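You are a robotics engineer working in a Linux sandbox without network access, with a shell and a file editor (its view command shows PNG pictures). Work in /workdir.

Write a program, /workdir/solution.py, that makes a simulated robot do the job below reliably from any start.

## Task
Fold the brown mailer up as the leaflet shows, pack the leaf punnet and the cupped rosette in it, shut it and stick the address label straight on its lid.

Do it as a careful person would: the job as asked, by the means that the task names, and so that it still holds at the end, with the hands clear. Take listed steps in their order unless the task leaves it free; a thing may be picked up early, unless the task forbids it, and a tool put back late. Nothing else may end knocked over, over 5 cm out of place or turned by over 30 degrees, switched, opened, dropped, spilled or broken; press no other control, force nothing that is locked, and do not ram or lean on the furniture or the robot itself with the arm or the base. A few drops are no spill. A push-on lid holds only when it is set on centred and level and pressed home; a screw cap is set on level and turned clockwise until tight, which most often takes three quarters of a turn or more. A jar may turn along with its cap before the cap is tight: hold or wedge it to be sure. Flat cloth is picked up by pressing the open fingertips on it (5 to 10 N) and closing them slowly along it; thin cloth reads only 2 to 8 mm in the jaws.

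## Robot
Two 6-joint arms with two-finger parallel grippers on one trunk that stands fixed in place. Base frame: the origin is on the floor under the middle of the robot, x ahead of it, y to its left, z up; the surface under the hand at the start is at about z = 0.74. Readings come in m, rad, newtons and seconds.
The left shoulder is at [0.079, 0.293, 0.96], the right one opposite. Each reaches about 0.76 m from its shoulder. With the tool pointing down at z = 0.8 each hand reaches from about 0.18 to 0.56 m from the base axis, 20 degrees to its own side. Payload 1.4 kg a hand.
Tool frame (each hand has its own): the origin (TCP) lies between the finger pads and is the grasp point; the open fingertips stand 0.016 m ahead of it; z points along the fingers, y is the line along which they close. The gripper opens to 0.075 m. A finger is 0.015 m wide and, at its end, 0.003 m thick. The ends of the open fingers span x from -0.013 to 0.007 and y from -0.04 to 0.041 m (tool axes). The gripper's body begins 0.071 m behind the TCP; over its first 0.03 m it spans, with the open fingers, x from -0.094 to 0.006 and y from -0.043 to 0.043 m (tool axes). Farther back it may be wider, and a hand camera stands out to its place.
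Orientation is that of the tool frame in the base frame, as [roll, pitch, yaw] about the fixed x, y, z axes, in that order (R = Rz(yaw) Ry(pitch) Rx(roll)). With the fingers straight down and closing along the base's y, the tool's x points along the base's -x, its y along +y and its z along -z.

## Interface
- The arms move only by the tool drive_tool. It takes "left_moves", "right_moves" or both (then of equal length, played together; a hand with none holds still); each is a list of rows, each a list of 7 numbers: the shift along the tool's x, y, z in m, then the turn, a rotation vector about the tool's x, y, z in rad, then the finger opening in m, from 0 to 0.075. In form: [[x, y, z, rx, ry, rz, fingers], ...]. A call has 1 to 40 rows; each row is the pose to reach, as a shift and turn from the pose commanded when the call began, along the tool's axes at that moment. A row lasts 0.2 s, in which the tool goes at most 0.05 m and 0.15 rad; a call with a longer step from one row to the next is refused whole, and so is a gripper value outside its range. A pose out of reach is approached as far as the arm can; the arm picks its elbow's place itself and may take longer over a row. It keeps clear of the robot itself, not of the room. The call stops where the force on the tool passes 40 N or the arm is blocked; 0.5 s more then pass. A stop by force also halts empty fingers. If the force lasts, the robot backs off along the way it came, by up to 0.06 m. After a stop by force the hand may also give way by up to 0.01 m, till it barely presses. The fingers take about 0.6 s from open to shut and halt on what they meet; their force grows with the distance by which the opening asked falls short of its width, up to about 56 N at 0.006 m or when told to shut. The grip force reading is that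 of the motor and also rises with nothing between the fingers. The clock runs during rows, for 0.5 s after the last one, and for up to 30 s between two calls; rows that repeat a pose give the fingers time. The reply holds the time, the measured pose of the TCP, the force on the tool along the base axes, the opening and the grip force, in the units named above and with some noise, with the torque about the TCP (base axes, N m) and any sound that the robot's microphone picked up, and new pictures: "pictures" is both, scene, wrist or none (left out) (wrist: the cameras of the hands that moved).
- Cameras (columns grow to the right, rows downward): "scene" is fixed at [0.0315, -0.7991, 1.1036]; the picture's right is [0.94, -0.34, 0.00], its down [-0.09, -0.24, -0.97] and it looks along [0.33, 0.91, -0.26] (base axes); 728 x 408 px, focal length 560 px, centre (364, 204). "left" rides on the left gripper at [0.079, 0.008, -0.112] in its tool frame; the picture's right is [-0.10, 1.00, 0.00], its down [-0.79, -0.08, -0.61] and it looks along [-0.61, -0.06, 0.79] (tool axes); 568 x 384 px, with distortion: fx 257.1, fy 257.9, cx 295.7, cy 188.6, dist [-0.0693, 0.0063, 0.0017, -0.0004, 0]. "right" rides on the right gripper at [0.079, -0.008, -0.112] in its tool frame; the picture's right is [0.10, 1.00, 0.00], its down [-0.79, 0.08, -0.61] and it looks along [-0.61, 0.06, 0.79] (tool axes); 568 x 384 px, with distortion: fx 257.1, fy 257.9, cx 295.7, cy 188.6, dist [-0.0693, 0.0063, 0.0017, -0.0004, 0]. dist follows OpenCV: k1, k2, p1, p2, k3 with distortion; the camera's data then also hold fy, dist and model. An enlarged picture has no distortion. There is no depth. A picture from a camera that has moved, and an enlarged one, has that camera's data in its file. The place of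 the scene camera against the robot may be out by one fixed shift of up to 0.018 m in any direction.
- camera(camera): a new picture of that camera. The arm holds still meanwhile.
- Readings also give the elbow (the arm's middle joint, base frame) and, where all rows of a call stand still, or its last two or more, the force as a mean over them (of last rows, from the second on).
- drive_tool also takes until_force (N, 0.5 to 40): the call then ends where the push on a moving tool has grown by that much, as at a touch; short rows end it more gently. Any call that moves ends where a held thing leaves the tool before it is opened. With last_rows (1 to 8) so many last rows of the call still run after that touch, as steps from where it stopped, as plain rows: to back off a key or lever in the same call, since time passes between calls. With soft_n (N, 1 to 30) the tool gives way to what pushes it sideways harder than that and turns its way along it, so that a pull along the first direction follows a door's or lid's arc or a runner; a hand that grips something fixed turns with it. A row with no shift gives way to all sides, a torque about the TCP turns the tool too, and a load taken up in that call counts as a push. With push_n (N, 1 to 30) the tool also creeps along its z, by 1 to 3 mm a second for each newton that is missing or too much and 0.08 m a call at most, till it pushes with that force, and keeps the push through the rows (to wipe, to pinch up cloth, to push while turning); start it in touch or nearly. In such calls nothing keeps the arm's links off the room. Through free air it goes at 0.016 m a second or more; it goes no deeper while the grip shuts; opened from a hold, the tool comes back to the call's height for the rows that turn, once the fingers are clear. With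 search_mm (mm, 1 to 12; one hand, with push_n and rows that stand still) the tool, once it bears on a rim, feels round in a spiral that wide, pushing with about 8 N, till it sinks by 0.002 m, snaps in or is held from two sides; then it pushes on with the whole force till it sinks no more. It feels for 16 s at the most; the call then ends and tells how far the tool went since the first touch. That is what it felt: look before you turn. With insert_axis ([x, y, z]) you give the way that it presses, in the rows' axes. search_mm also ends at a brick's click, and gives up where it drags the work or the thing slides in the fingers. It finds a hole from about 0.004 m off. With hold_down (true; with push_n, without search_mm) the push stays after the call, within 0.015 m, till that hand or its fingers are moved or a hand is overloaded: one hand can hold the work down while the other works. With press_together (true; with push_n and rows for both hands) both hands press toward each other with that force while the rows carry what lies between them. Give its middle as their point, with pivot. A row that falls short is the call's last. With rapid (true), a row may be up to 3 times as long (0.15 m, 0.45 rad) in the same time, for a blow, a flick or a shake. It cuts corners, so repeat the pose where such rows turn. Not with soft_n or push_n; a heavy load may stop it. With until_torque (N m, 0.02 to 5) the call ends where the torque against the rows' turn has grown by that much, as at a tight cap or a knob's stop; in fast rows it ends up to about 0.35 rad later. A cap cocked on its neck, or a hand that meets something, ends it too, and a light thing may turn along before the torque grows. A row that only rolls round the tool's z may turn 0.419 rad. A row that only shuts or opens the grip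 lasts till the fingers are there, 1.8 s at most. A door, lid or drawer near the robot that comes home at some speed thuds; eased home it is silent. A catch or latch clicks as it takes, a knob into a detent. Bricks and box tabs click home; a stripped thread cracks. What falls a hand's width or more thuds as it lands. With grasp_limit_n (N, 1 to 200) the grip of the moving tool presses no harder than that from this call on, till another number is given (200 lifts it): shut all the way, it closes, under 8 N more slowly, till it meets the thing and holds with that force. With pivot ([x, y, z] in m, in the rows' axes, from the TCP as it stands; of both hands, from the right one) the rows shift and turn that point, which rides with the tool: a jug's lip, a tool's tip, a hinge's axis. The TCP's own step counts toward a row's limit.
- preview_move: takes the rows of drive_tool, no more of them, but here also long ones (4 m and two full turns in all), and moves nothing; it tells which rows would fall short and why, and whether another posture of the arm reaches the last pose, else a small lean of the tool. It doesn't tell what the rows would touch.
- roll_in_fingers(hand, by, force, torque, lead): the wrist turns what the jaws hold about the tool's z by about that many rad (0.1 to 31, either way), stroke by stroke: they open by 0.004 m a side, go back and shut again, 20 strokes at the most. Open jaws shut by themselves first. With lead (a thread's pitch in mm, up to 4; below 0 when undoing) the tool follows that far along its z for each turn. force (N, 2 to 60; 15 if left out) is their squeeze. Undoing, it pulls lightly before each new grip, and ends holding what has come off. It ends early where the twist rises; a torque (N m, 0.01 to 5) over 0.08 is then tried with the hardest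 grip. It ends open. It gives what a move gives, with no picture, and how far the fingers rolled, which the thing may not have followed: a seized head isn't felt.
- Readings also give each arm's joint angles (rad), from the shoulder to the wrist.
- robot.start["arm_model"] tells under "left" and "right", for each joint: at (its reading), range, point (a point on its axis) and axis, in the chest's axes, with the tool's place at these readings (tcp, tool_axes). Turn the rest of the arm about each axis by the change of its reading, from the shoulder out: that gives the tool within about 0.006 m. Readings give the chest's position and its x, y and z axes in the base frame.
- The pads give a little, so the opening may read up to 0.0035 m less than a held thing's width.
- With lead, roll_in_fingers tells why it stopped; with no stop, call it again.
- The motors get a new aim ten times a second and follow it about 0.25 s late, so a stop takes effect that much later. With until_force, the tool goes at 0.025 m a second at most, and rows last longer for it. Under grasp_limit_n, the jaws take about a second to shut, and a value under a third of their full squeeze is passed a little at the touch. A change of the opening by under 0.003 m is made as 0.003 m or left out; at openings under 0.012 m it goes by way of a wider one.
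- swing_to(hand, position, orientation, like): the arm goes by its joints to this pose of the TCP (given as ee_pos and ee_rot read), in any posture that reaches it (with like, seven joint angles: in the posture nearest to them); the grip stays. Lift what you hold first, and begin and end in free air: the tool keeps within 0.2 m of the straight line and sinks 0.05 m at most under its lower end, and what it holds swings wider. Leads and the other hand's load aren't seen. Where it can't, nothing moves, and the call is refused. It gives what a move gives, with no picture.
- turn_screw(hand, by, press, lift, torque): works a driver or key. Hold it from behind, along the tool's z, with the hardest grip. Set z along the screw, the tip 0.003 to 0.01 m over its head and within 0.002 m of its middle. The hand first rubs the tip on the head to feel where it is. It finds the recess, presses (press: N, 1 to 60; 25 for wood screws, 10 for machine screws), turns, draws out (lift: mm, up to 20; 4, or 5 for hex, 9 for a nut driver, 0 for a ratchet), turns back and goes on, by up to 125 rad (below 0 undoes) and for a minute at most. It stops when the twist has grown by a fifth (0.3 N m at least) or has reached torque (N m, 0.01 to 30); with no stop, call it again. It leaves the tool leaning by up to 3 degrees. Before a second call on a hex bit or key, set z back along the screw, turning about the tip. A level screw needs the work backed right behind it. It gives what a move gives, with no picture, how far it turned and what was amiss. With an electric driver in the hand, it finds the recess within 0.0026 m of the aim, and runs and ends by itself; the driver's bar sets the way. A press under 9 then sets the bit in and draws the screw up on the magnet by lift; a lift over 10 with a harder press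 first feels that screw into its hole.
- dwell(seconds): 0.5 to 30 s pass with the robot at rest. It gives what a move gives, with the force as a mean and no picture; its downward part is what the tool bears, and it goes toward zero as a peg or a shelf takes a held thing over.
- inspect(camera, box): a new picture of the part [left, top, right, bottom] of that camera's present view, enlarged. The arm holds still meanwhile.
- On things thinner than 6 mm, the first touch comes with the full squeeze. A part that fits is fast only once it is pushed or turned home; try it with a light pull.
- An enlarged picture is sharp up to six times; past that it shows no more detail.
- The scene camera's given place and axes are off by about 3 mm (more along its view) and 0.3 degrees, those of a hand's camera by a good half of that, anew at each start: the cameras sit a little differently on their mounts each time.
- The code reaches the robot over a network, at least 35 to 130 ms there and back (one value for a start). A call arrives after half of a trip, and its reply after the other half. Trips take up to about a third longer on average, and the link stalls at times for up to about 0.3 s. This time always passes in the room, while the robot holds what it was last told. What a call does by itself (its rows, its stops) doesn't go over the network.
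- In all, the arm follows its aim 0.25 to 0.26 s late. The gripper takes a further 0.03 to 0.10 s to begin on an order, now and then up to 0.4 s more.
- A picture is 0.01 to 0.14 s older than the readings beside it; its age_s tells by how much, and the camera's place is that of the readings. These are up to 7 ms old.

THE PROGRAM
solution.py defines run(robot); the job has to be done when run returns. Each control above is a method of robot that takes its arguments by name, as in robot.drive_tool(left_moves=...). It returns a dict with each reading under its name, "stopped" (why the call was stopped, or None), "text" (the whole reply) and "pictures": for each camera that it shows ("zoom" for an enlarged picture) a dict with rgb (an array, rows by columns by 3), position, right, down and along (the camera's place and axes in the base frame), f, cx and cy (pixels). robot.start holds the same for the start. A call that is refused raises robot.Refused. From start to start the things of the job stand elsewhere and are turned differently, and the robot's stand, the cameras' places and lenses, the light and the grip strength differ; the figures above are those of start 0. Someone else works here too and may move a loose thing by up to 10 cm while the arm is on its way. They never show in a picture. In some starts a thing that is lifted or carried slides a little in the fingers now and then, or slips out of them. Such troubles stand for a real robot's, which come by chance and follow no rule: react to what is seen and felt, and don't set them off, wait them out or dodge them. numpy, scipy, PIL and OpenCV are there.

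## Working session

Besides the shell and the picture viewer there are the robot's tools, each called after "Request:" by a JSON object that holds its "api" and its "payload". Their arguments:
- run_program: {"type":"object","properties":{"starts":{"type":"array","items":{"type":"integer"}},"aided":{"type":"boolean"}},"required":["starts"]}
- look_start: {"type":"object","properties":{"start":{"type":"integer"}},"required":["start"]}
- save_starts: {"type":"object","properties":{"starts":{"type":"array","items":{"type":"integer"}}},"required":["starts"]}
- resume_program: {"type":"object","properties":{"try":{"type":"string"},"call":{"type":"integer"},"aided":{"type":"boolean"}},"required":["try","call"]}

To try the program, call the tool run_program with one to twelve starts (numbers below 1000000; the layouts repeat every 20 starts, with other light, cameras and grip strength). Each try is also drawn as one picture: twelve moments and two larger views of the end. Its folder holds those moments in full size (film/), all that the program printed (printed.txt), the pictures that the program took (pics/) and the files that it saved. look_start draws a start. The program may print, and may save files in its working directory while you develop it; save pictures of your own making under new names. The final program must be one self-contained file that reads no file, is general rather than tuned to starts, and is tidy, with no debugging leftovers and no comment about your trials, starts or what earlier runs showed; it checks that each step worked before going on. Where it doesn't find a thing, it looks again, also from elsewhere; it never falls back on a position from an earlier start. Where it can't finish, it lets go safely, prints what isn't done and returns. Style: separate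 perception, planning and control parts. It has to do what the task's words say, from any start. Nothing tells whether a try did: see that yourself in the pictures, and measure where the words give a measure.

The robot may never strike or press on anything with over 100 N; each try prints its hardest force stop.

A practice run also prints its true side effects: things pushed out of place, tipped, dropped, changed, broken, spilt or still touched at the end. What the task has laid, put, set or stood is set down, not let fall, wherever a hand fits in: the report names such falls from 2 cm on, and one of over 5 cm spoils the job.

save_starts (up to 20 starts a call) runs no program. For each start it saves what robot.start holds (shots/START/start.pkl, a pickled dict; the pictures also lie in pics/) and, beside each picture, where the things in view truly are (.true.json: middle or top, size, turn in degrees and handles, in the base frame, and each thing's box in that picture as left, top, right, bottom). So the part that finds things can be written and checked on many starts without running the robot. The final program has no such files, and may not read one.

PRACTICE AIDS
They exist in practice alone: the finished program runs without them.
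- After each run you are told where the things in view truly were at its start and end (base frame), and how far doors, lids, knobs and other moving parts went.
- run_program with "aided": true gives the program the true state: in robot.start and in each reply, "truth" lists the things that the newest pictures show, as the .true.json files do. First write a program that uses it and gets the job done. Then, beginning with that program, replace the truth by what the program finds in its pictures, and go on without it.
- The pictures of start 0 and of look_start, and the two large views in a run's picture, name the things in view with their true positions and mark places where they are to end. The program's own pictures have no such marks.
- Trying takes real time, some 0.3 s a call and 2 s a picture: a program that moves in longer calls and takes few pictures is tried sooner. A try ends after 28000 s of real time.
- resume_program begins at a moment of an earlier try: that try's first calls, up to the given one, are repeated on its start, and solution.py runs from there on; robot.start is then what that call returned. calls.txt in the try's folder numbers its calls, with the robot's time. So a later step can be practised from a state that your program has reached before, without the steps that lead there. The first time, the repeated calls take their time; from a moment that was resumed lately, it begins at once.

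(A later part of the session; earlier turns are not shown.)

```bash
cd /workdir/src; wc -l *.py; cat m_job.py
```

```text
   185 a_geom.py
   120 b_body.py
    96 b_box.py
    44 b_scene.py
    90 c_cam.py
   197 d_flat.py
    95 d_things.py
   202 d_track.py
    65 e_plan.py
   276 e_stroke.py
   251 f_ctl.py
   238 g_folds.py
    40 h_goods.py
   141 i_lid.py
    47 j_label.py
   176 k_hands.py
   195 l_eye.py
   575 m_job.py
  3033 total


# ======================================================================
# The job
# ======================================================================

def usual_site(x, yaw=-90):
    return level_pose(x, 0, TABLE_TOP + CARD / 2, yaw * DEG)


class Job:
    """The steps in their order. Each is repeated, from what the pictures then show, till it has worked."""

    def __init__(self, robot):
        self.rig, self.scene, self.spring = Rig(robot), Scene(), Spring()
        self.hands = Hands(self.rig, self.scene)
        self.eye = Eye(self.hands)
        self.holds, self.latched = {}, set()

    @property
    def mailer(self):
        return self.scene.mailer

    def stages(self):
        return {"finding the things": self.eye.survey, "raising the walls": self.raise_walls,
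                "folding the sides": self.fold_sides, "packing": self.pack, "folding the wings": self.fold_wings,
                "shutting the lid": self.shut, "sticking the label on": self.label}

    def achieve(self, name, least, step):
        """Repeat a step till the crease rests at that angle or more."""
        self.repeat(f"the {name} fold", lambda: self.mailer.degrees(name) >= least, step, family(name))

    def repeat(self, what, done, step, creases=(), tries=6):
        for _ in range(tries):
            if done():
                return
            try:
                step()
            except Trouble as trouble:
                print(f"{what}: {trouble}; looking again")
                self.recover(creases)
        if not done():
            raise Trouble(f"{what} did not work")

    def recover(self, creases):
        """Let go, but for a good hold of the front wall, and measure afresh; creases that were being folded may have sprung back."""
        def sprung():
            return [self.mailer.folded(**{name: share * self.mailer.degrees(name) for name in creases[:3]}) for share in (0.55, 0)]

        for hand in HANDS:
            if self.pinches(OTHER[hand]):
                with contextlib.suppress(Trouble):
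                    self.hands.let_go(hand)
                    self.hands.press(OTHER[hand], HOLD_FORCE)
                    return self.track(hand, dict.fromkeys(creases, 25), 0.024, sprung())
        self.clear()
        self.seek(nearest_hand(self.mailer.pose), dict.fromkeys(creases, 25), sprung())
        self.clear()

    def seek(self, hand, spreads=None, others=()):
        """Measure the mailer, which may have been moved."""
        for reach in (0.04, 0.12):
            with contextlib.suppress(Trouble):
                return self.track(hand, spreads, reach, others)
        raise Trouble("the mailer is lost")

    def track(self, hand, spreads=None, reach=0.016, others=()):
        """Measure the mailer. A pinched wall and all that the latched sides hold are known to stand square."""
        square = [name for side in self.latched for name in (*side_parts(side), side + " front ear", side + " back ear", "front", "back")]
        square += ["front"] * ("front" in self.holds.values())
        self.scene.mailer, *others = (mailer.folded(**dict.fromkeys(square, 90)) for mailer in (self.mailer, *others))
        self.eye.track(hand, (spreads or {}) | dict.fromkeys(square, 0), reach, others)

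    def clear(self):
        """Let go with both hands and park them, as far as that can be done."""
        for hand in sorted(HANDS, key=self.holds.__contains__):
            if self.rig[hand].tip()[2] < 0.99 or hand in self.holds:
                self.release(hand)
        for hand in HANDS * 2:
            with contextlib.suppress(Trouble):
                self.hands.park(hand)

    def release(self, hand):
        if self.holds.pop(hand, None) == "front" and not self.latched:
            self.scene.mailer = self.mailer.placed(self.mailer.pose @ shift(0.015 * Y)).folded(front=50)
        self.hands.let_go(hand)

    def release_all(self):
        for hand in list(self.holds):
            self.release(hand)

    # ------------------------------------------------------------------ holding the mailer, and moving it

    def team(self, hand, hold, *works, without=()):
        """The other hand's hold, which keeps out of the way of this hand's strokes, and those strokes."""
        strokes = [self.hands.plan(hand, keys, NO_ARM, without) for keys in works]
        staying = max(hold[::-1], key=lambda key: np.linalg.norm(key.push))
        staying.later_cost = staying.cost(self.hands.judge(OTHER[hand], swept(strokes), without))
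        return [self.hands.plan(OTHER[hand], hold, NO_ARM, without), *strokes]

    def hold(self, stroke, panel, **options):
        self.release_all()
        self.hands.make_way(stroke)
        self.hands.follow(stroke, grasp_limit_n=50, **options)
        self.holds[stroke.hand] = panel

    def site_for(self, plan, usual):
        return choose_site(self.mailer, plan, usual, {hand: self.hands.judge(hand, NO_ARM) for hand in HANDS})

    def cost_of(self, strokes):
        return total_cost(strokes, self.hands.judge("left").things)

    def drag_for(self, plan, usual):
        """Drag the open blank to where the planned strokes are easy; tell which hand should work."""
        best, site, worker = min(((*self.site_for(partial(plan, hand), usual)[::-1], hand) for hand in HANDS), key=lambda found: found[0])
        for bother in (3, 8, 30, 60):
            here, hand = min((self.cost_of(plan(hand, self.mailer)), hand) for hand in HANDS)
            if here < min(best + bother, 100):
                return hand
            self.drag(site, worker)
        raise Trouble("the blank could not be brought to where there is room")

    def drag(self, site, onlooker):
        for stop in way_to(self.mailer, site, self.hands.judge(onlooker).things)[0]:
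            self.hands.drag(stop)
            self.hands.park(OTHER[onlooker])
            self.track(onlooker, reach=0.024)

    def pinches(self, hand):
        return self.holds.get(hand) == "front" and CARD / 3 < self.rig[hand].width < 1.6 * CARD

    def pinch_front(self, hand, later_cost):
        """Take the front wall in a way that will also suit later; if there is no room for that, first drag the blank out."""
        sprung = "front" in self.holds.values() and not self.latched
        self.release_all()
        if sprung:
            self.track(hand, {"front": 10}, 0.028)
        for dragged in (False, True):
            keys = take_front(self.mailer, hand)
            keys[-1].later_cost = later_cost
            stroke = self.hands.plan(hand, keys, NO_ARM)
            if dragged or stroke.cost < later_cost.min() + 30:
                break
            self.drag(self.site_for(lambda mailer, **options: [self.hands.plan(hand, take_front(mailer, hand), NO_ARM, **options)],
                                    usual_site(0.37))[0], hand)
        self.hold(stroke, "front")
        self.rig.grip(hand, 0, rows=5)
        self.scene.mailer = self.mailer.placed(shift(self.rig[hand].lag() * [1, 1, 0]) @ self.mailer.pose)
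        if not self.pinches(hand):
            raise Trouble("the front wall is not between the fingers")

    def bring(self, hand, site, room=NO_ARM):
        """Take the mailer to the site by its front wall and hold it down there, clear of the other arm's room."""
        arm, judge, goal = self.rig[hand], self.hands.judge(hand, room), self.mailer.placed(site).folded(front=90)
        key = take_front(goal, hand)[-1]
        kept = judge.cost((site @ inv(self.mailer.site()) @ arm.tool())[None], key.span(), goal.boxes(), key.strain())[0]
        if self.holds.get(hand) != "front" or kept > key.cost(judge).min() + 10:
            self.pinch_front(hand, key.cost(judge))
        self.hands.park(OTHER[hand])
        self.hands.transport(hand, site)
        self.hands.press(hand, HOLD_FORCE)
        self.track(OTHER[hand], {"back": 4}, 0.02)
        if abs(apply(inv(self.mailer.poses()["front"]), arm.tip())[2]) > 0.008:
            self.release(hand)
            raise Trouble("the front wall has left the fingers")

    def overfold(self, hand, name, rest, keys_for, spreads):
        """Fold a crease so far that it should spring back to `rest`, and learn from where it does."""
        top = self.spring.top_for(name, rest)
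        self.hands.do(hand, keys_for(top))
        self.scene.mailer = self.mailer.folded(**{name: rest})
        self.track(hand, {name: 15} | spreads)
        self.spring.note(name, top, self.mailer.degrees(name))

    # ------------------------------------------------------------------ the front and back walls

    def raise_walls(self):
        self.achieve("back", 8, self.scoop)
        self.achieve("back", 20, self.lift_back)
        self.achieve("front", 35, self.sweep)
        self.achieve("back", 84, self.set_back)

    def plan_scoop(self, hand, mailer, **options):
        return self.team(hand, hold_down(mailer, "base", -25 * SIDE[hand], -12, 75), scoop_back(mailer, hand), **options)

    def plan_sweep(self, hand, mailer, **options):
        return self.team(hand, rock(mailer, OTHER[hand]), sweep_front(mailer, hand), **options)

    def plan_set_back(self, hand, mailer, **options):
        hold = hold_down(mailer, OTHER[hand] + " inner", -175 * SIDE[hand], 0, 60)
        return self.team(hand, hold, push_back(mailer, hand, self.spring.top_for("back", 92)), **options)

    def scoop(self):
        self.release_all()
        hand = self.drag_for(self.plan_scoop, usual_site(0.29))
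        self.hold(self.plan_scoop(hand, self.mailer)[0], "base")
        self.track(hand, reach=0.008)
        self.hands.do(hand, scoop_back(self.mailer, hand))
        self.track(hand, {"back": 12, "lid": 8, hand + " wing": 15})

    def lift_back(self):
        hand = self.hold_flat()
        self.hands.do(hand, push_back(self.mailer, hand, 65))
        self.track(hand, {"back": 12, "lid": 8, hand + " wing": 8})

    def sweep(self):
        def plan(hand, mailer, **options):
            return self.plan_sweep(hand, mailer, **options) + self.plan_set_back(hand, mailer.folded(front=50), **options)

        self.release_all()
        hand = self.drag_for(plan, usual_site(0.345))
        before = self.mailer
        try:
            self.hold(self.plan_sweep(hand, before)[0], "back")
            self.hands.do(hand, sweep_front(before, hand))
        finally:
            self.scene.mailer = self.mailer.folded(front=50)
            self.hold(self.plan_set_back(hand, before.folded(front=50))[0], "inner")
        self.track(hand, {"front": 25, "back": 12, "lid": 5})

    def hold_flat(self):
        """Have one hand press the blank down by a side flap; tell the other hand."""
        for holder, panel in self.holds.items():
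            if panel == "inner" and self.plan_set_back(OTHER[holder], self.mailer)[1].cost < 50:
                return OTHER[holder]
        self.release_all()
        hand = self.drag_for(self.plan_set_back, usual_site(0.31))
        self.hold(self.plan_set_back(hand, self.mailer)[0], "inner")
        return hand

    def set_back(self):
        hand = self.hold_flat()
        self.overfold(hand, "back", 92, partial(push_back, self.mailer, hand), dict.fromkeys(family("back")[1:], 10) | {"front": 5})

    # ------------------------------------------------------------------ the sides

    def fold_sides(self):
        self.release_all()
        for side in sorted(HANDS, key=lambda side: sum(self.side_site(side, works)[1] for works in (ear_works, roll_works))):
            for wall in WALLS:
                self.achieve(f"{side} {wall} ear", EAR_LEAST, partial(self.set_ear, side, wall))
            self.repeat(f"the {side} wall", lambda: side in self.latched, partial(self.roll, side), side_parts(side))

    def plan_side(self, side, works, mailer, **options):
        mailer = mailer.folded(front=90)
        return self.team(side, take_front(mailer, OTHER[side])[-1:], *works(mailer, side), **options)

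    def side_site(self, side, works):
        usual = usual_site(0.39 if works is roll_works else 0.37, -90 - 7 * SIDE[side])
        return self.site_for(partial(self.plan_side, side, works), usual)

    def hold_for(self, side, works):
        """Have the other hand hold the mailer down by its front wall, at a site that suits this side's works."""
        def cost():
            held = self.holds.get(OTHER[side]) == "front"
            return self.cost_of([self.hands.plan(side, keys) for keys in works(self.mailer, side)]) if held else np.inf

        if cost() < 12:
            return
        site, best = self.side_site(side, works)
        for bother in (6, 12, 30, 60):
            if cost() < min(best + bother, 100):
                return
            self.bring(OTHER[side], site, swept(self.plan_side(side, works, self.mailer.placed(site))[1:]))
        raise Trouble("the mailer could not be brought to where there is room")

    def set_ear(self, side, wall):
        self.hold_for(side, ear_works)
        self.overfold(side, f"{side} {wall} ear", 93, partial(fold_ear, self.mailer, side, wall), {"back": 5, "lid": 4})

    def straighten_lid(self, hand):
        self.hold_for(hand, lid_works)
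        self.hands.do(hand, push_lid_back(self.mailer, hand))
        self.track(hand, {"lid": 8, "back": 5})

    def roll(self, side):
        """Roll a side in, squeeze it and push its tab home, which clicks."""
        if overhang(self.mailer, side) > 0 and not self.side_stands(side):
            self.straighten_lid(side)
        self.hold_for(side, roll_works)
        hands, parts, clicks = self.hands, side_parts(side), self.rig.clicks
        stood, stroke = self.side_stands(side), hands.plan(side, roll_side(self.mailer, side))
        if stroke.rows[0][1].opening:
            hands.follow(stroke)
        else:
            self.reach_under(stroke)
            hands.follow(stroke, approach=False, parts=slice(1, 2))
            if np.linalg.norm(self.rig[side].lag()) > 0.025:
                raise Trouble("the flap is caught on its way up")
            hands.follow(stroke, approach=False, parts=slice(2, None))
        self.scene.mailer = self.mailer.folded(**dict.fromkeys(parts, 90))
        for force in (14, 18, 22):
            self.flatten(side)
            self.stroke_down(side, force)
            if self.rig.clicks > clicks:
                break
        self.rig.grip(side, 0.03)
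        hands.do(side, press_ridge(self.mailer, side, 18), onward=True)
        if self.rig.clicks == clicks:
            self.rig.dwell(20)
        self.track(side, dict.fromkeys(parts, 12) | {"back": 5}, others=[self.mailer.folded(**dict.fromkeys(parts, 50))])
        if self.side_stands(side) and (stood or self.rig.clicks > clicks):
            self.latched.add(side)

    def side_stands(self, side):
        outer, top, inner = map(self.mailer.degrees, side_parts(side))
        return outer > 78 and top + inner > 155

    def reach_under(self, stroke):
        """Tip the held mailer while the stroke's finger gets under its side flap."""
        holder = OTHER[stroke.hand]
        low = self.rig[holder].goal
        try:
            self.hands.lift(holder, 0.026)
            self.rig.settle(holder, 0.003, 2)
            self.scene.mailer = stroke.rows[0][1].mailer
            self.hands.follow(stroke, parts=slice(1))
        finally:
            self.rig[holder].bias = np.zeros(6)
            self.hands.move(holder, low)
            self.hands.press(holder, HOLD_FORCE)

    def flatten(self, side):
        """Squeeze the rolled wall flat, which also tells where it stands. Rocking frees a tab that has caught on the base."""
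        arm, (across, along) = self.rig[side], self.mailer.pose[:3, :2].T
        self.rig.grip(side, 0, rows=6, grasp_limit_n=45)
        if arm.width > 1.25 * WALL_WIDTH:
            ways = [from_rotvec(along * SIDE[side] * angle * DEG) @ arm.goal[:3, :3] for angle in (12, -3, 14, 0)]
            self.hands.move(side, *tip_pose(np.array(ways), apply(arm.goal, TIP)))
        if not 0.7 * WALL_WIDTH < arm.width < 1.25 * WALL_WIDTH:
            raise Trouble("the wall is not flat between the jaws")
        off = across @ (arm.tip() - apply(self.mailer.pose, SIDE[side] * RIDGE * X))
        self.scene.mailer = self.mailer.placed(shift(off * across) @ self.mailer.pose)

    def stroke_down(self, side, force):
        """Let the jaws slide down the wall with a light grip, so that they draw its inner half toward the slot."""
        arm, across = self.rig[side], self.mailer.pose[:3, 0]
        astride = shift(across * (across @ arm.lag())) @ arm.goal
        self.rig.grip(side, arm.width + 0.004, rows=3, grasp_limit_n=9)
        self.rig.grip(side, 0, rows=8)
        with contextlib.suppress(Trouble):
            self.hands.move(side, shift(-0.01 * Z) @ astride, speed=0.015, push=-force * Z)
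        self.hands.press(side, 0)
        self.rig.grip(side, arm.width + 0.004, grasp_limit_n=200)
        self.hands.move(side, astride)

    # ------------------------------------------------------------------ the goods

    def plan_finish(self, held, box, **options):
        """The strokes that pack, shut and label the box; `held` is how the label will lie in the hand."""
        plan, places = partial(self.hands.plan, other_arm=NO_ARM, **options), self.scene.places
        winged = box.folded(**{side + " wing": 92 for side in HANDS})
        return [*(plan(nearest_hand(places[name]), set_in(box, good)) for name, good in GOODS.items()),
                *(stroke for side in HANDS for stroke in self.team(side, take_lid(box, OTHER[side]), fold_wing(box, side, 148), **options)),
                *self.plan_flap(winged.folded(lid=54, tuck=12), **options),
                *[plan(nearest_hand(places["label"]), lay_label(winged.folded(lid=90, tuck=90), held))] * 2]

    def place_box(self):
        label = self.scene.places["label"]
        _, held, _ = choose_label_grip(label, [self.mailer.placed(usual_site(0.39, yaw)) for yaw in (-100, -90, -80)],
                                       self.hands.judge(nearest_hand(label), NO_ARM, ["label", "feeder"]))
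        self.repeat("standing the lid upright", lambda: self.mailer.degrees("lid") < 4,
                    lambda: self.straighten_lid(OTHER[next(iter(self.holds), "left")]), ["lid"])
        site, _ = self.site_for(partial(self.plan_finish, held), usual_site(0.4))
        self.repeat("placing the box", lambda: apart(site[None], self.mailer.site())[0] < 0.5,
                    lambda: self.bring(next(iter(self.holds), "left"), site))
        self.clear()

    def pack(self):
        self.place_box()
        for name in GOODS:
            self.repeat(f"packing the {name}", lambda: name in self.scene.packed, partial(self.put_in, name))

    def put_in(self, name):
        """Find a good, and set it into the box unless it is there."""
        places = self.scene.places
        hand = self.eye.find(name)
        if not self.scene.in_box(places[name]):
            self.hands.park(OTHER[hand])
            self.track(hand)
            grasp = self.pick(hand, name)
            try:
                self.set_down(hand, name)
            except Trouble:
                self.put_back(hand, name, grasp)
                raise
            self.track(hand, reach=0.024)
            self.eye.find(name)
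        if self.scene.in_box(places[name]):
            self.scene.packed[name] = inv(self.mailer.pose) @ places.pop(name)

    def has(self, hand, name):
        return abs(self.rig[hand].width - GOODS[name].size[1]) < 0.008

    def pick(self, hand, name):
        """Take a good gently and lift it, after a last look from just above it; tell the pose of the grasp."""
        good, hands, places = GOODS[name], self.hands, self.scene.places
        frame, poise = choose_poise(good, places[name], hands.judge(hand, without=["board", name]))
        hands.go(hand, poise, OPEN)
        seen = self.eye.examine(hand, name, places[name], 0.012)
        if seen is None:
            raise Trouble(f"the {name} is no longer there")
        places[name] = seen
        grasp = max(seen @ good.turns, key=lambda T: np.trace(T.T @ frame)) @ good.grip
        for height in (0.035, 0):
            hands.move(hand, shift(height * Z) @ grasp)
            self.rig.settle(hand)
        self.rig.grip(hand, 0, rows=10, grasp_limit_n=good.squeeze)
        if not self.has(hand, name):
            raise Trouble(f"the {name} is not in the jaws")
        hands.move(hand, shift(0.06 * Z) @ grasp, carrying=True)
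        return grasp

    def set_down(self, hand, name):
        hands, packed = self.hands, self.scene.packed.values()
        before, above, near, behind, down = (key.poses()[0] for key in set_in(self.mailer, GOODS[name], packed))
        hands.go(hand, before, settle=False)
        for T, speed in ((above, 0.04), (near, 0.03)):
            if not self.has(hand, name):
                raise Trouble(f"the {name} has slipped")
            hands.move(hand, T, speed=speed, carrying=True)
            self.rig.settle(hand)
        self.scene.places[name] = down @ inv(GOODS[name].grip)
        hands.move(hand, behind, down, speed=0.015, carrying=True)
        self.leave(hand, above, before)

    def put_back(self, hand, name, grasp):
        if self.has(hand, name) and self.rig[hand].opening == 0:
            self.hands.go(hand, shift(0.045 * Z) @ grasp)
            self.hands.move(hand, grasp, speed=0.03)
            self.scene.places[name] = grasp @ inv(GOODS[name].grip)
            self.leave(hand, shift(0.06 * Z) @ grasp)

    def leave(self, hand, *way):
        """Loosen the jaws round a good, take them away and open them."""
        self.rig.grip(hand, self.rig[hand].width + 0.006)
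        self.hands.move(hand, *way)
        self.rig.grip(hand, OPEN, grasp_limit_n=200)

    # ------------------------------------------------------------------ the lid

    def fold_wings(self):
        self.seek("left", {"lid": 5})
        for side in ("right", "left"):
            self.achieve(side + " wing", 86, partial(self.set_wing, side))

    def hold_lid(self, hand):
        if self.holds.get(hand) != "lid":
            other = OTHER[hand]
            self.hold(self.team(other, take_lid(self.mailer, hand), fold_wing(self.mailer, other, 148))[0], "lid", parts=slice(-1))
            self.track(other, {"lid": 5})

    def set_wing(self, side):
        self.hold_lid(OTHER[side])
        self.overfold(side, side + " wing", 93, partial(fold_wing, self.mailer, side), {"lid": 5})

    def shut(self):
        self.repeat("shutting the lid", lambda: self.mailer.degrees("lid") >= 87, self.advance_lid, ["lid", "tuck"], 9)
        self.clear()

    def advance_lid(self):
        lid, tuck = self.mailer.degrees("lid"), self.mailer.degrees("tuck")
        if tuck < 8 or lid < 30:
            self.bend_flap()
        elif lid + tuck < 160:
            self.tuck_flap()
        else:
            self.release_all()
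            self.hands.park("left")
            self.hands.do("right", press_lid(self.mailer, "right", 16))
            self.track("right", {"lid": 6})

    def bend_flap(self):
        self.hold_lid("right")
        self.hands.park("left")
        self.hands.carry("right", "lid", self.mailer.folded(lid=LID_TILT), down=4)
        self.track("left", {"lid": 6, "tuck": 5})
        keys = lower_lid(self.mailer, "left")
        self.hands.do("left", keys[:3])
        self.release("right")
        self.hands.park("right")
        self.hands.do("left", keys[3:] + bend_tuck(self.mailer, "left"), onward=True)
        self.track("left", {"lid": 12, "tuck": 14})

    def plan_flap(self, mailer, **options):
        return self.team("left", back_box(mailer.folded(lid=36, tuck=110), "right"), tuck_in(mailer, "left"), **options)

    def tuck_flap(self):
        """The left finger guides the flap into the box, while the right one backs the box and then presses the lid."""
        hands, left, before = self.hands, self.rig["left"], self.mailer
        self.hold(self.plan_flap(before)[0], "back")
        self.scene.mailer = before
        stroke, along = hands.plan("left", tuck_in(before, "left")), before.pose[:3, 1]
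        hands.follow(stroke, braced=True, parts=slice(-1))
        inside, key = stroke.rows[-1]
        hands.move("left", inside, speed=0.02)
        hands.play({hand: [self.rig[hand].goal] * 4 for hand in HANDS}, None, dict.fromkeys(HANDS, np.zeros(3)))
        self.holds = {"left": "tuck"}
        self.scene.mailer = key.mailer.placed(shift(along * (along @ left.lag())) @ before.pose)
        hands.move("right", shift(0.02 * along) @ self.rig["right"].goal)
        pressing = hands.plan("right", press_lid(self.mailer, "right", 14))
        hands.follow(pressing, parts=slice(1))
        hands.move("left", left.goal @ shift(-0.075 * Z))
        self.holds = {}
        hands.park("left")
        hands.follow(pressing, approach=False, parts=slice(1, None))
        self.track("right", {"lid": 6, "tuck": 0}, 0.028, others=[self.mailer.folded(lid=54, tuck=62)])

    # ------------------------------------------------------------------ the label

    def label(self):
        self.repeat("the label", lambda: "label" not in self.scene.places, self.stick_label)
        self.seek("right", {"lid": 6})
        self.shut()
        wanted = self.mailer.pose @ shift(np.array([LABEL_PLACE, 0, LID_TOP]) * MM)
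        seen = self.eye.examine(self.eye.free_hand(wanted), "loose label", wanted, 0.025, [Z, (-0.4, 0, 1)], 30 * DEG)
        if seen is None or abs(yaw_of(inv(wanted) @ seen)) > 8 * DEG:
            raise Trouble("the label does not lie straight on the lid")
        self.clear()

    def stick_label(self):
        hand = self.eye.find("label")
        self.hands.park(OTHER[hand])
        held = self.peel(hand)
        self.hands.go(hand, self.hands.plan(hand, lay_label(self.mailer, held)).rows[0][0])
        self.seek(OTHER[hand])
        tool, bearings = self.rig[hand].tool(), [(-0.2, SIDE[hand] * y, 1) for y in (0.3, 0, 0.7)]
        seen = self.eye.examine(OTHER[hand], "loose label", tool @ held, 0.012, bearings, 25 * DEG)
        if seen is None:
            raise Trouble("the label is not in the jaws")
        self.hands.park(OTHER[hand])
        self.scene.places["feeder"] = self.scene.places.pop("label")
        self.lay(hand, inv(tool) @ seen)
        self.clear()

    def peel(self, hand):
        """Pinch the label's free end and peel it off its feeder; tell how it lies in the hand."""
        label, hands = self.scene.places["label"], self.hands
        grip, held, cost = choose_label_grip(label, [self.mailer], hands.judge(hand, NO_ARM, ["label", "feeder"]))
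        if cost > 100:
            raise Trouble("the label cannot be brought to the lid")
        hands.go(hand, grip @ shift(-0.05 * Z), 0.04)
        for T in (grip @ shift(-0.02 * Z), grip):
            hands.move(hand, T)
            self.rig.settle(hand)
        self.rig.grip(hand, 0, rows=6)
        ways = np.array([(0, 3, 15), (0, 12, 30), (0, 25, 50), (0, 25, 100)]) * MM
        hands.move(hand, *shift(ways @ label[:3, :3].T) @ grip, speed=0.03)
        return held

    def lay(self, hand, held):
        """Roll the label on, pin it with the other hand, slide the finger out from under it and dab it down."""
        hands, other, mailer = self.hands, OTHER[hand], self.mailer
        hands.do(hand, lay_label(mailer, held))
        pin = dab(mailer, 0, 22, 6)
        hands.do(other, [Key(mailer, "base", (15, 25, 100)), *pin[:4]])
        T = self.rig[hand].goal
        opened = [T @ shift(np.sign(T[2, 1]) * width / 2 * Y) for width in (0.004, 0.008, 0.012, 0.012, 0.012)]
        hands.play({hand: opened}, {hand: [0.004, 0.008, 0.012]})
        ways = np.array([(0, -35, 4), (30 * SIDE[hand], -40, 20), (120 * SIDE[hand], -40, 60)]) * MM
        hands.move(hand, *shift(ways @ mailer.pose[:3, :3].T) @ opened[-1], speed=0.025)
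        hands.park(hand)
        hands.do(other, pin[4:] + [key for v in (8, -6, -18, -30, 31) for key in dab(mailer, 0, v, 6)], onward=True)


def run(robot):
    job = Job(robot)
    stages = job.stages()
    try:
        for name, stage in list(stages.items()):
            stage()
            del stages[name]
    except (Trouble, robot.Refused) as trouble:
        print(f"Giving up: {trouble}. Not done: {', '.join(stages)}.")
        job.clear()
```

```bash
cd /workdir/src; cat k_hands.py f_ctl.py
```

```text
# ======================================================================
# Control: moves and strokes in the scene
# ======================================================================

class Hands:
    """Plans moves that keep clear of the scene, and carries them out."""

    def __init__(self, rig, scene):
        self.rig, self.scene = rig, scene

    def judge(self, hand, other_arm=None, without=()):
        other_arm = self.rig[OTHER[hand]].balls() if other_arm is None else other_arm
        return Judge(self.rig[hand], self.scene.things(without), other_arm)

    def room(self, hand, opening):
        blocks = {"table": TABLE} | TRUNK | self.scene.things() | self.scene.mailer.boxes()
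        return Room(hand, blocks, self.rig[OTHER[hand]].balls(), opening)

    def go(self, hand, T, opening=None, settle=True):
        """Go to a pose through free air. The jaws shut before they leave, or open once they have room."""
        arm = self.rig[hand]
        opening = arm.opening if opening is None else opening
        if opening < arm.opening - 0.003:
            self.rig.grip(hand, opening, rows=3)
        space = self.room(hand, max(opening, arm.width))
        way = space.way(inverse(hand, arm.goal), inverse(hand, T))
        rows = self.rig.eased(hand, self.rig.swing(hand, [forward(hand, q) for q in way]))
        gaps = [min(space.gaps(inverse(hand, row)).min(), 0.008) for row in rows]
        if not self.rig.play({hand: rows}, {hand: [arm.opening] * np.argmax(gaps) + [opening]}, {hand: np.zeros(3)}):
            raise Trouble(f"the {hand} arm was stopped on its way")
        arm.learn()
        if settle:
            self.rig.settle(hand, 0.0015, 2)
            arm.learn()
            arm.bias = np.zeros(6)

    def park(self, hand, opening=None):
        s = SIDE[hand]
        T = tip_pose(rot_z(s * 0.5) @ rot_y(-0.3) @ DOWN, [0.34, -s * 0.38, 1.02])
        if opening is not None or not np.allclose(T, self.rig[hand].goal):
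            self.go(hand, T, opening, settle=False)

    def plan(self, hand, keys, other_arm=None, without=(), onward=False):
        """A stroke through the keys; `onward`, it starts as the hand now stands."""
        arm = self.rig[hand]
        if onward:
            mailer = self.scene.mailer
            here = Key(mailer, "base", apply(inv(mailer.pose) @ arm.goal, keys[0].tool) / MM, arm.push @ mailer.pose[:3, :3],
                       arm.opening / MM)
            here.tool, here.ways, here.reached = keys[0].tool, arm.goal[None, :3, :3], True
            keys = [here, *keys]
        return Stroke(self.judge(hand, other_arm, without), keys)

    def follow(self, stroke, approach=True, braced=False, parts=slice(None), **options):
        """Carry out a stroke; `braced`, the other hand pushes back as hard as this one does sideways."""
        hand, other = stroke.hand, OTHER[stroke.hand]
        if stroke.cost > 100:
            raise Trouble(f"the {hand} hand has no room for its next stroke")
        if approach:
            self.go(hand, stroke.rows[0][0], stroke.rows[0][1].opening)
        for rows in stroke.parts()[parts]:
            poses, keys = zip(*rows)
            pushes, last = np.array([key.force() for key in keys]), keys[-1]
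            self.play({hand: poses} | ({other: [self.rig[other].goal]} if braced else {}),
                      {hand: [key.opening for key in keys]}, {hand: pushes, other: pushes * [-1, -1, 0]}, **options)
            self.scene.mailer = last.mailer
            if last.settle:
                self.rig.settle(hand)
            if last.insist:
                self.insist(hand)
            if last.wait:
                self.rig.dwell(last.wait)

    def do(self, hand, keys, onward=False, **options):
        self.follow(self.plan(hand, keys, onward=onward), not onward, **options)

    def play(self, *rows, **options):
        if not self.rig.play(*rows, **options):
            raise Trouble("a move was stopped: " + str(self.rig.reply["stopped"]))

    def insist(self, hand):
        """Push harder, against the other hand, till the stroke has got where it was meant to."""
        arm, other = self.rig[hand], self.rig[OTHER[hand]]
        way = unit(arm.push * [1, 1, 0])
        for _ in range(8):
            short = (other.lag() - arm.lag()) @ way
            if short < 0.005:
                return
            push = arm.push + way * min(1.2, 0.3 + 50 * short)
            self.play({h: [self.rig[h].goal] * 4 for h in HANDS}, None, {hand: push, other.hand: push * [-1, -1, 0]})
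        raise Trouble(f"the {hand} finger does not get on")

    def move(self, hand, *poses, speed=0.04, push=None, **options):
        """Take the fingertips straight through the poses."""
        rows = self.rig.eased(hand, self.rig.line(hand, poses, speed))
        self.play({hand: rows}, None, None if push is None else {hand: push}, **options)

    def press(self, hand, force):
        """Change gradually to a downward push of that force."""
        arm = self.rig[hand]
        self.play({hand: [arm.goal] * 5}, None, {hand: arm.push + np.outer([0.25, 0.5, 0.75, 1], -force * Z - arm.push)})

    def lift(self, hand, height):
        """Ease off and rise from where the fingers are."""
        arm = self.rig[hand]
        arm.goal = shift(arm.lag() * Z) @ arm.goal
        rows = [arm.goal] * 3 + self.rig.line(hand, [shift(height * Z) @ arm.goal], 0.06)
        self.play({hand: rows}, None, {hand: np.outer([0.6, 0.3, 0], arm.push)})

    def let_go(self, hand):
        """Ease off, open the jaws and draw them back along the fingers."""
        arm = self.rig[hand]
        with contextlib.suppress(Trouble):
            self.press(hand, 0)
        self.rig.grip(hand, max(arm.opening, arm.width + 0.006, 0.027), grasp_limit_n=200)
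        start, room = arm.goal, self.judge(hand, without=EVERYTHING)
        ends = [start @ shift(-back * Z) for back in (0.075, 0.05, 0.03)]
        ends = [T for T in ends if room.cost(T[None], arm.opening, {})[0] < 12 + room.cost(start[None], arm.opening, {})[0]]
        for T in ends[:1] + [shift(0.05 * Z) @ start]:
            with contextlib.suppress(Trouble):
                return self.move(hand, T, speed=0.06)

    def carry(self, hand, panel, goal, down=0):
        """Move with a held panel till the mailer is in the goal's state."""
        arm, start = self.rig[hand], self.scene.mailer
        grasp = inv(start.poses()[panel]) @ shift(arm.lag() * [1, 1, 0]) @ arm.goal
        self.move(hand, *(start.toward(goal, t).poses()[panel] @ grasp for t in np.arange(1, 9) / 8), speed=0.06, push=-down * Z)
        self.scene.mailer = goal

    def transport(self, hand, site, height=0.012):
        """Lift the mailer a little by its front wall, and set it down at the site, or where it is held up."""
        arm, mailer = self.rig[hand], self.scene.mailer
        self.lift(hand, height)
        self.scene.mailer = mailer.placed(shift(height * Z) @ mailer.site())
        for stop in way_to(mailer, site, self.judge(hand).things)[0]:
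            self.carry(hand, "front", mailer.placed(shift(height * Z) @ stop))
            if np.linalg.norm(arm.lag()[:2]) > 0.02:
                back = shift(arm.lag() * [1, 1, 0])
                site, arm.goal = back @ stop, back @ arm.goal
                break
        self.rig.settle(hand, 0.002, 3)
        self.move(hand, shift(-height * Z) @ arm.goal)
        arm.bias = np.zeros(6)
        self.scene.mailer = mailer.placed(site)

    def make_way(self, stroke):
        """Park the other hand if it is near the stroke."""
        other = OTHER[stroke.hand]
        if gap_between(stroke.swept(), self.rig[other].balls()) < 0.07:
            self.park(other)

    def drag(self, goal, force=DRAG_FORCE):
        """Press the blank with a fingertip of each hand and slide it to the goal."""
        start = self.scene.mailer.site()
        holds = drag_holds(self.scene.mailer, goal, {hand: self.judge(hand, NO_ARM) for hand in HANDS})
        above = {hand: shift(0.03 * Z) @ start @ holds[hand] for hand in HANDS}
        if gap_between(arm_balls("left", inverse("left", above["left"]), 0), self.rig["right"].balls()) < 0.05:
            self.park("right")
        for hand in HANDS:
            self.go(hand, above[hand], 0.0)
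        self.play({h: self.rig.eased(h, self.rig.line(h, [shift(1.5 * MM * Z) @ start @ holds[h]], 0.04)) for h in HANDS})
        self.play({h: [start @ holds[h]] * 3 for h in HANDS}, None, {h: np.outer([0.4, 0.8, 1], -force * Z) for h in HANDS})
        ways = {h: apply(goal @ holds[h], TIP) - apply(start @ holds[h], TIP) for h in HANDS}
        count = int(max(map(np.linalg.norm, ways.values())) / 0.008) + 3
        stages = [blend(start, goal, min(k / count, 1), np.zeros(3)) for k in range(1, count + 3)]
        self.play({h: [stage @ holds[h] for stage in stages] for h in HANDS}, None,
                  {h: force * (0.42 * ways[h] / (np.linalg.norm(ways[h]) + 0.002) - Z) for h in HANDS})
        for _ in range(2):
            self.play({h: [self.rig[h].goal] * 3 for h in HANDS}, None,
                      {h: self.rig[h].push - np.clip(100 * self.rig[h].lag(), -1.5, 1.5) * [1, 1, 0] for h in HANDS})
        self.scene.mailer = self.scene.mailer.placed(goal)
        ends = {h: shift(self.rig[h].lag() * [1, 1, 0]) @ self.rig[h].goal for h in HANDS}
        self.play({h: [shift(z * MM * Z) @ ends[h] for z in (0, 0, 0, 4, 12, 30, 50, 60)] for h in HANDS}, None,
                  {h: np.outer([1, 0.5, 0], -force * Z) for h in HANDS})

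# ======================================================================
# Control
# ======================================================================

OPEN = 0.075
STIFFNESS = np.array([80.0, 80.0, 80.0, 10.0, 10.0, 10.0])
FRICTION = np.array([0.38, 0.18, 0.39, 0.78, 0.78, 0.75]) * DEG
FRICTION_PER_TORQUE = np.array([0.0, 0.14, 0.12, 0.0, 0.0, 0.0]) * DEG
HABIT_SPREAD = np.r_[np.full(6, 0.25), np.full(6, 0.03), 0.07]


class Arm:
    """What is known of one arm, and the commands that make up for its friction."""

    def __init__(self, hand, reply):
        self.hand = hand
        self.calibration = Calibration(hand)
        self.commanded = read_pose(reply, hand)
        self.joints = inverse(hand, self.commanded)
        self.aim = self.joints.copy()
        self.sense = np.zeros(6)
        self.bias = np.zeros(6)
        self.push = np.zeros(3)
        self.habits, self.habit_slopes, self.lessons = np.zeros(13), np.zeros((6, 13)), []
        self.opening = self.width = reply[hand + "_grip_width"]
        self.goal = self.tool()

    def tool(self):
        """The true pose of the TCP."""
        return self.calibration.tool(self.joints, self.sense, self.load(self.joints, self.push))

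    def load(self, q, push):
        """The torque that bends each joint."""
        return gravity_torque(self.hand, q) - push_torque(self.hand, q, push)

    def lead(self, q, push):
        """How far the commands must lie beyond the joints for a push."""
        return push_torque(self.hand, q, push) * (1 / STIFFNESS + self.calibration.sag)

    def tip(self):
        return apply(self.tool(), TIP)

    def balls(self):
        return arm_balls(self.hand, inverse(self.hand, self.tool()), self.width)

    def recalibrate(self, calibration):
        self.calibration = calibration
        self.goal = calibration.tool(self.aim, 0)

    def lag(self):
        """How far the fingertips have stayed from where they were sent."""
        return self.tip() - apply(self.goal, TIP)

    def margin(self, T):
        """How far the joints' readings would be from their limits at a pose."""
        q = self.calibration.joints(T)
        return joint_margin(q - self.calibration.error(q, 0))

    def command_for(self, T, push):
        """The pose to command next so that the TCP truly goes to T and the fingertips push with that force."""
        q0 = self.calibration.joints(T)
        if joint_margin(q0) < -0.15:
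            raise Trouble(f"the {self.hand} arm cannot reach that pose")
        aim = q0 - self.calibration.error(q0, 0)
        self.sense = np.clip(self.sense + (aim - self.aim) / 0.0015, -1, 1)
        self.aim, self.goal, self.push = aim, T, np.asarray(push, float)
        friction = FRICTION + FRICTION_PER_TORQUE * np.abs(self.load(q0, self.push))
        droop = gravity_torque(self.hand, q0) / STIFFNESS
        self.habit_slopes = np.c_[np.diag(self.sense * friction), np.diag(-droop), -droop] * HABIT_SPREAD
        q = aim + self.sense * (friction + self.calibration.values[6:12]) + self.habit_slopes @ self.habits + self.bias
        q += self.lead(q0, self.push)
        return forward(self.hand, np.clip(q, JOINT_LOW + 0.004, JOINT_HIGH - 0.004))

    def shortfall(self):
        """By how much each joint's reading falls short of its aim."""
        return self.aim + self.sense * self.calibration.values[6:12] - self.joints

    def learn(self):
        """At rest in free air: refit how much more friction and droop this arm has than is usual."""
        needed = self.shortfall() + self.habit_slopes @ self.habits + self.bias
        if np.abs(self.shortfall()).max() < 2.5 * DEG:
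            self.lessons.append(np.c_[self.habit_slopes, needed] / (0.25 * DEG))
            rows = np.vstack(self.lessons)
            self.habits = np.linalg.solve(rows[:, :-1].T @ rows[:, :-1] + np.eye(13), rows[:, :-1].T @ rows[:, -1])

    def trim(self, gain=1.0, limit=np.inf):
        """Lean the commands on by what the joints fell short."""
        short = self.shortfall()
        short[np.abs(short) < 0.0012] = 0
        back = (short * self.sense < 0) | (np.abs(self.sense) < 1)
        self.sense = np.where(back & (short != 0), np.sign(short), self.sense)
        self.bias = np.clip(self.bias + gain * np.where(back, 0, short), -limit, limit)

    def start_afresh(self):
        """Take the measured pose as the commanded one, as the robot does after a stop."""
        self.commanded, self.aim = forward(self.hand, self.joints), self.joints.copy()
        self.sense, self.bias, self.push = np.zeros(6), np.zeros(6), np.zeros(3)
        self.goal = self.tool()

    def update(self, reply):
        self.joints = inverse(self.hand, read_pose(reply, self.hand))
        self.width = reply[self.hand + "_grip_width"]
        self.force = np.array(reply[self.hand + "_contact_force"])


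class Rig:
    """Moves the hands along true poses and takes pictures with true camera poses."""

    def __init__(self, robot):
        self.robot = robot
        self.arms = {h: Arm(h, robot.start) for h in HANDS}
        self.reply = robot.start
        self.lenses = {name: Picture(data) for name, data in robot.start["pictures"].items()}
        self.mounts = {hand: inv(read_pose(robot.start, hand)) @ self.lenses[hand].pose for hand in HANDS}
        self.clicks = 0

    def __getitem__(self, hand):
        return self.arms[hand]

    def play(self, tracks, openings=None, pushes=None, carrying=False, **options):
        """Run one true pose a row for each hand in `tracks`; shorter tracks wait at their end."""
        count = max(len(track) for track in tracks.values())
        commands = {}
        for hand, track in tracks.items():
            arm = self.arms[hand]
            widths = (openings or {}).get(hand, arm.opening)
            widths = list(np.atleast_1d(widths))
            forces = list(np.atleast_2d((pushes or {}).get(hand, arm.push)))
            rows = zip(*((list(items) + [items[-1]] * count)[:count] for items in (track, forces, widths)))
            commands[hand] = [(arm.command_for(T, F), float(np.clip(w, 0, OPEN))) for T, F, w in rows]
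        return self._drive(commands, carrying, options)

    def _drive(self, commands, carrying, options):
        while any(commands.values()):
            commands, moves = self._within_row_limits(commands), {}
            for hand, rows in commands.items():
                arm = self.arms[hand]
                back = inv(arm.commanded)
                moves[hand + "_moves"] = [[*map(float, untwist(back @ T)), w] for T, w in rows[:40]]
                arm.commanded, arm.opening = rows[:40][-1]
            self._take(self.robot.drive_tool(**moves, **options))
            text, done = self.reply["text"], 40
            let_go = re.search(r"stopped in row (\d+).*left the tool", text)
            if let_go and not carrying:
                count = len(next(iter(commands.values())))
                done = min(int(let_go[1]), count - 1)
                for hand, arm in self.arms.items():
                    commands.setdefault(hand, [(arm.commanded, arm.opening)] * count)
                    arm.commanded = read_pose(self.reply, hand)
            elif self.reply["stopped"] or "short" in text:
                for hand in HANDS:
                    if self.reply["stopped"]:
                        self.arms[hand].start_afresh()
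                    elif hand + " hand out of reach" in text:
                        self._anchor(hand)
                return False
            commands = {hand: rows[done:] for hand, rows in commands.items()}
        return True

    def _anchor(self, hand):
        """After a row fell short the commanded pose is unknown: make it the measured one."""
        self.arms[hand].start_afresh()
        with contextlib.suppress(self.robot.Refused):
            self._take(self.robot.swing_to(hand=hand, position=self.reply[hand + "_ee_pos"], orientation=self.reply[hand + "_ee_rot"]))

    def _within_row_limits(self, commands):
        last = {h: self.arms[h].commanded for h in commands}
        split = {h: [] for h in commands}
        for rows in zip(*commands.values()):
            steps = [untwist(inv(last[h]) @ T) for h, (T, _) in zip(commands, rows)]
            parts = int(max(max(np.linalg.norm(s[:3]) / 0.047, np.linalg.norm(s[3:]) / 0.14) for s in steps)) + 1
            for h, (T, width) in zip(commands, rows):
                split[h] += [(blend(last[h], T, k / parts, np.zeros(3)), width) for k in range(1, parts + 1)]
                last[h] = T
        return split

    def _take(self, reply):
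        self.reply = reply
        self.clicks += "heard: click" in reply["text"]
        for arm in self.arms.values():
            arm.update(reply)

    def line(self, hand, poses, speed):
        """Rows that take the fingertips straight through the given poses, at `speed` in m/s."""
        rows, last = [], self.arms[hand].goal
        for T in poses:
            way = np.linalg.norm(apply(T, TIP) - apply(last, TIP))
            turn = np.linalg.norm(to_rotvec(last[:3, :3].T @ T[:3, :3]))
            count = int(max(way / (0.2 * speed), turn / min(0.11, 1.2 * speed))) + 1
            rows += [blend(last, T, k / count) for k in range(1, count + 1)]
            last = T
        return rows

    def swing(self, hand, poses):
        """Rows that go through the given poses evenly in the joints, with a halt at each corner."""
        rows, last = [], inverse(hand, self.arms[hand].goal)
        for T in poses:
            q = inverse(hand, T)
            count = int(np.abs(q - last).max() / 0.08) + 1
            rows += rows[-1:] + [forward(hand, last + (q - last) * k / count) for k in range(1, count + 1)]
            last = q
        return rows

    def eased(self, hand, rows):
        """The same rows with a gentle end."""
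        before = rows[-2] if len(rows) > 1 else self.arms[hand].goal
        return rows[:-1] + [blend(before, rows[-1], t) for t in (0.6, 0.9, 1.0, 1.0)]

    def settle(self, hand, tolerance=0.0008, tries=4, limit=0.03):
        """Trim the commands till the fingertips are where they were sent."""
        arm = self.arms[hand]
        for _ in range(tries):
            if np.linalg.norm(arm.lag()) < tolerance:
                return True
            arm.trim(limit=limit)
            self.play({hand: [arm.goal] * 2})
        return np.linalg.norm(arm.lag()) < tolerance

    def grip(self, hand, opening, rows=4, **options):
        return self.play({hand: [self.arms[hand].goal] * rows}, {hand: opening}, **options)

    def dwell(self, seconds):
        self._take(self.robot.dwell(seconds=seconds))

    def look(self, camera, box=None):
        """A new picture, enlarged if a box is given, with the true pose of its camera."""
        if box is None:
            picture = Picture(self.robot.camera(camera=camera)["pictures"][camera])
        else:
            picture = Picture(self.robot.inspect(camera=camera, box=[int(b) for b in box])["pictures"]["zoom"])
        picture.hand = camera if camera in HANDS else None
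        if picture.hand:
            arm = self.arms[camera]
            picture.joints, picture.sense, picture.load = arm.joints, arm.sense, arm.load(arm.joints, arm.push)
            picture.mount = inv(forward(camera, arm.joints)) @ picture.pose
        picture.pose = self.camera(camera).pose
        picture.hide(self.body())
        return picture

    def body(self):
        """The balls that hide things from the cameras."""
        return np.vstack([ARM_FEET, *(np.vstack([arm.balls(), moved_balls(arm.tool(), RAIL_BALLS)])
                                      for arm in self.arms.values())])

    def camera(self, name):
        """A camera's lens, at the pose that it now has."""
        camera = copy.copy(self.lenses[name])
        if name in HANDS:
            camera.pose = self.arms[name].tool() @ self.arms[name].calibration.mount_error @ self.mounts[name]
        return camera
```

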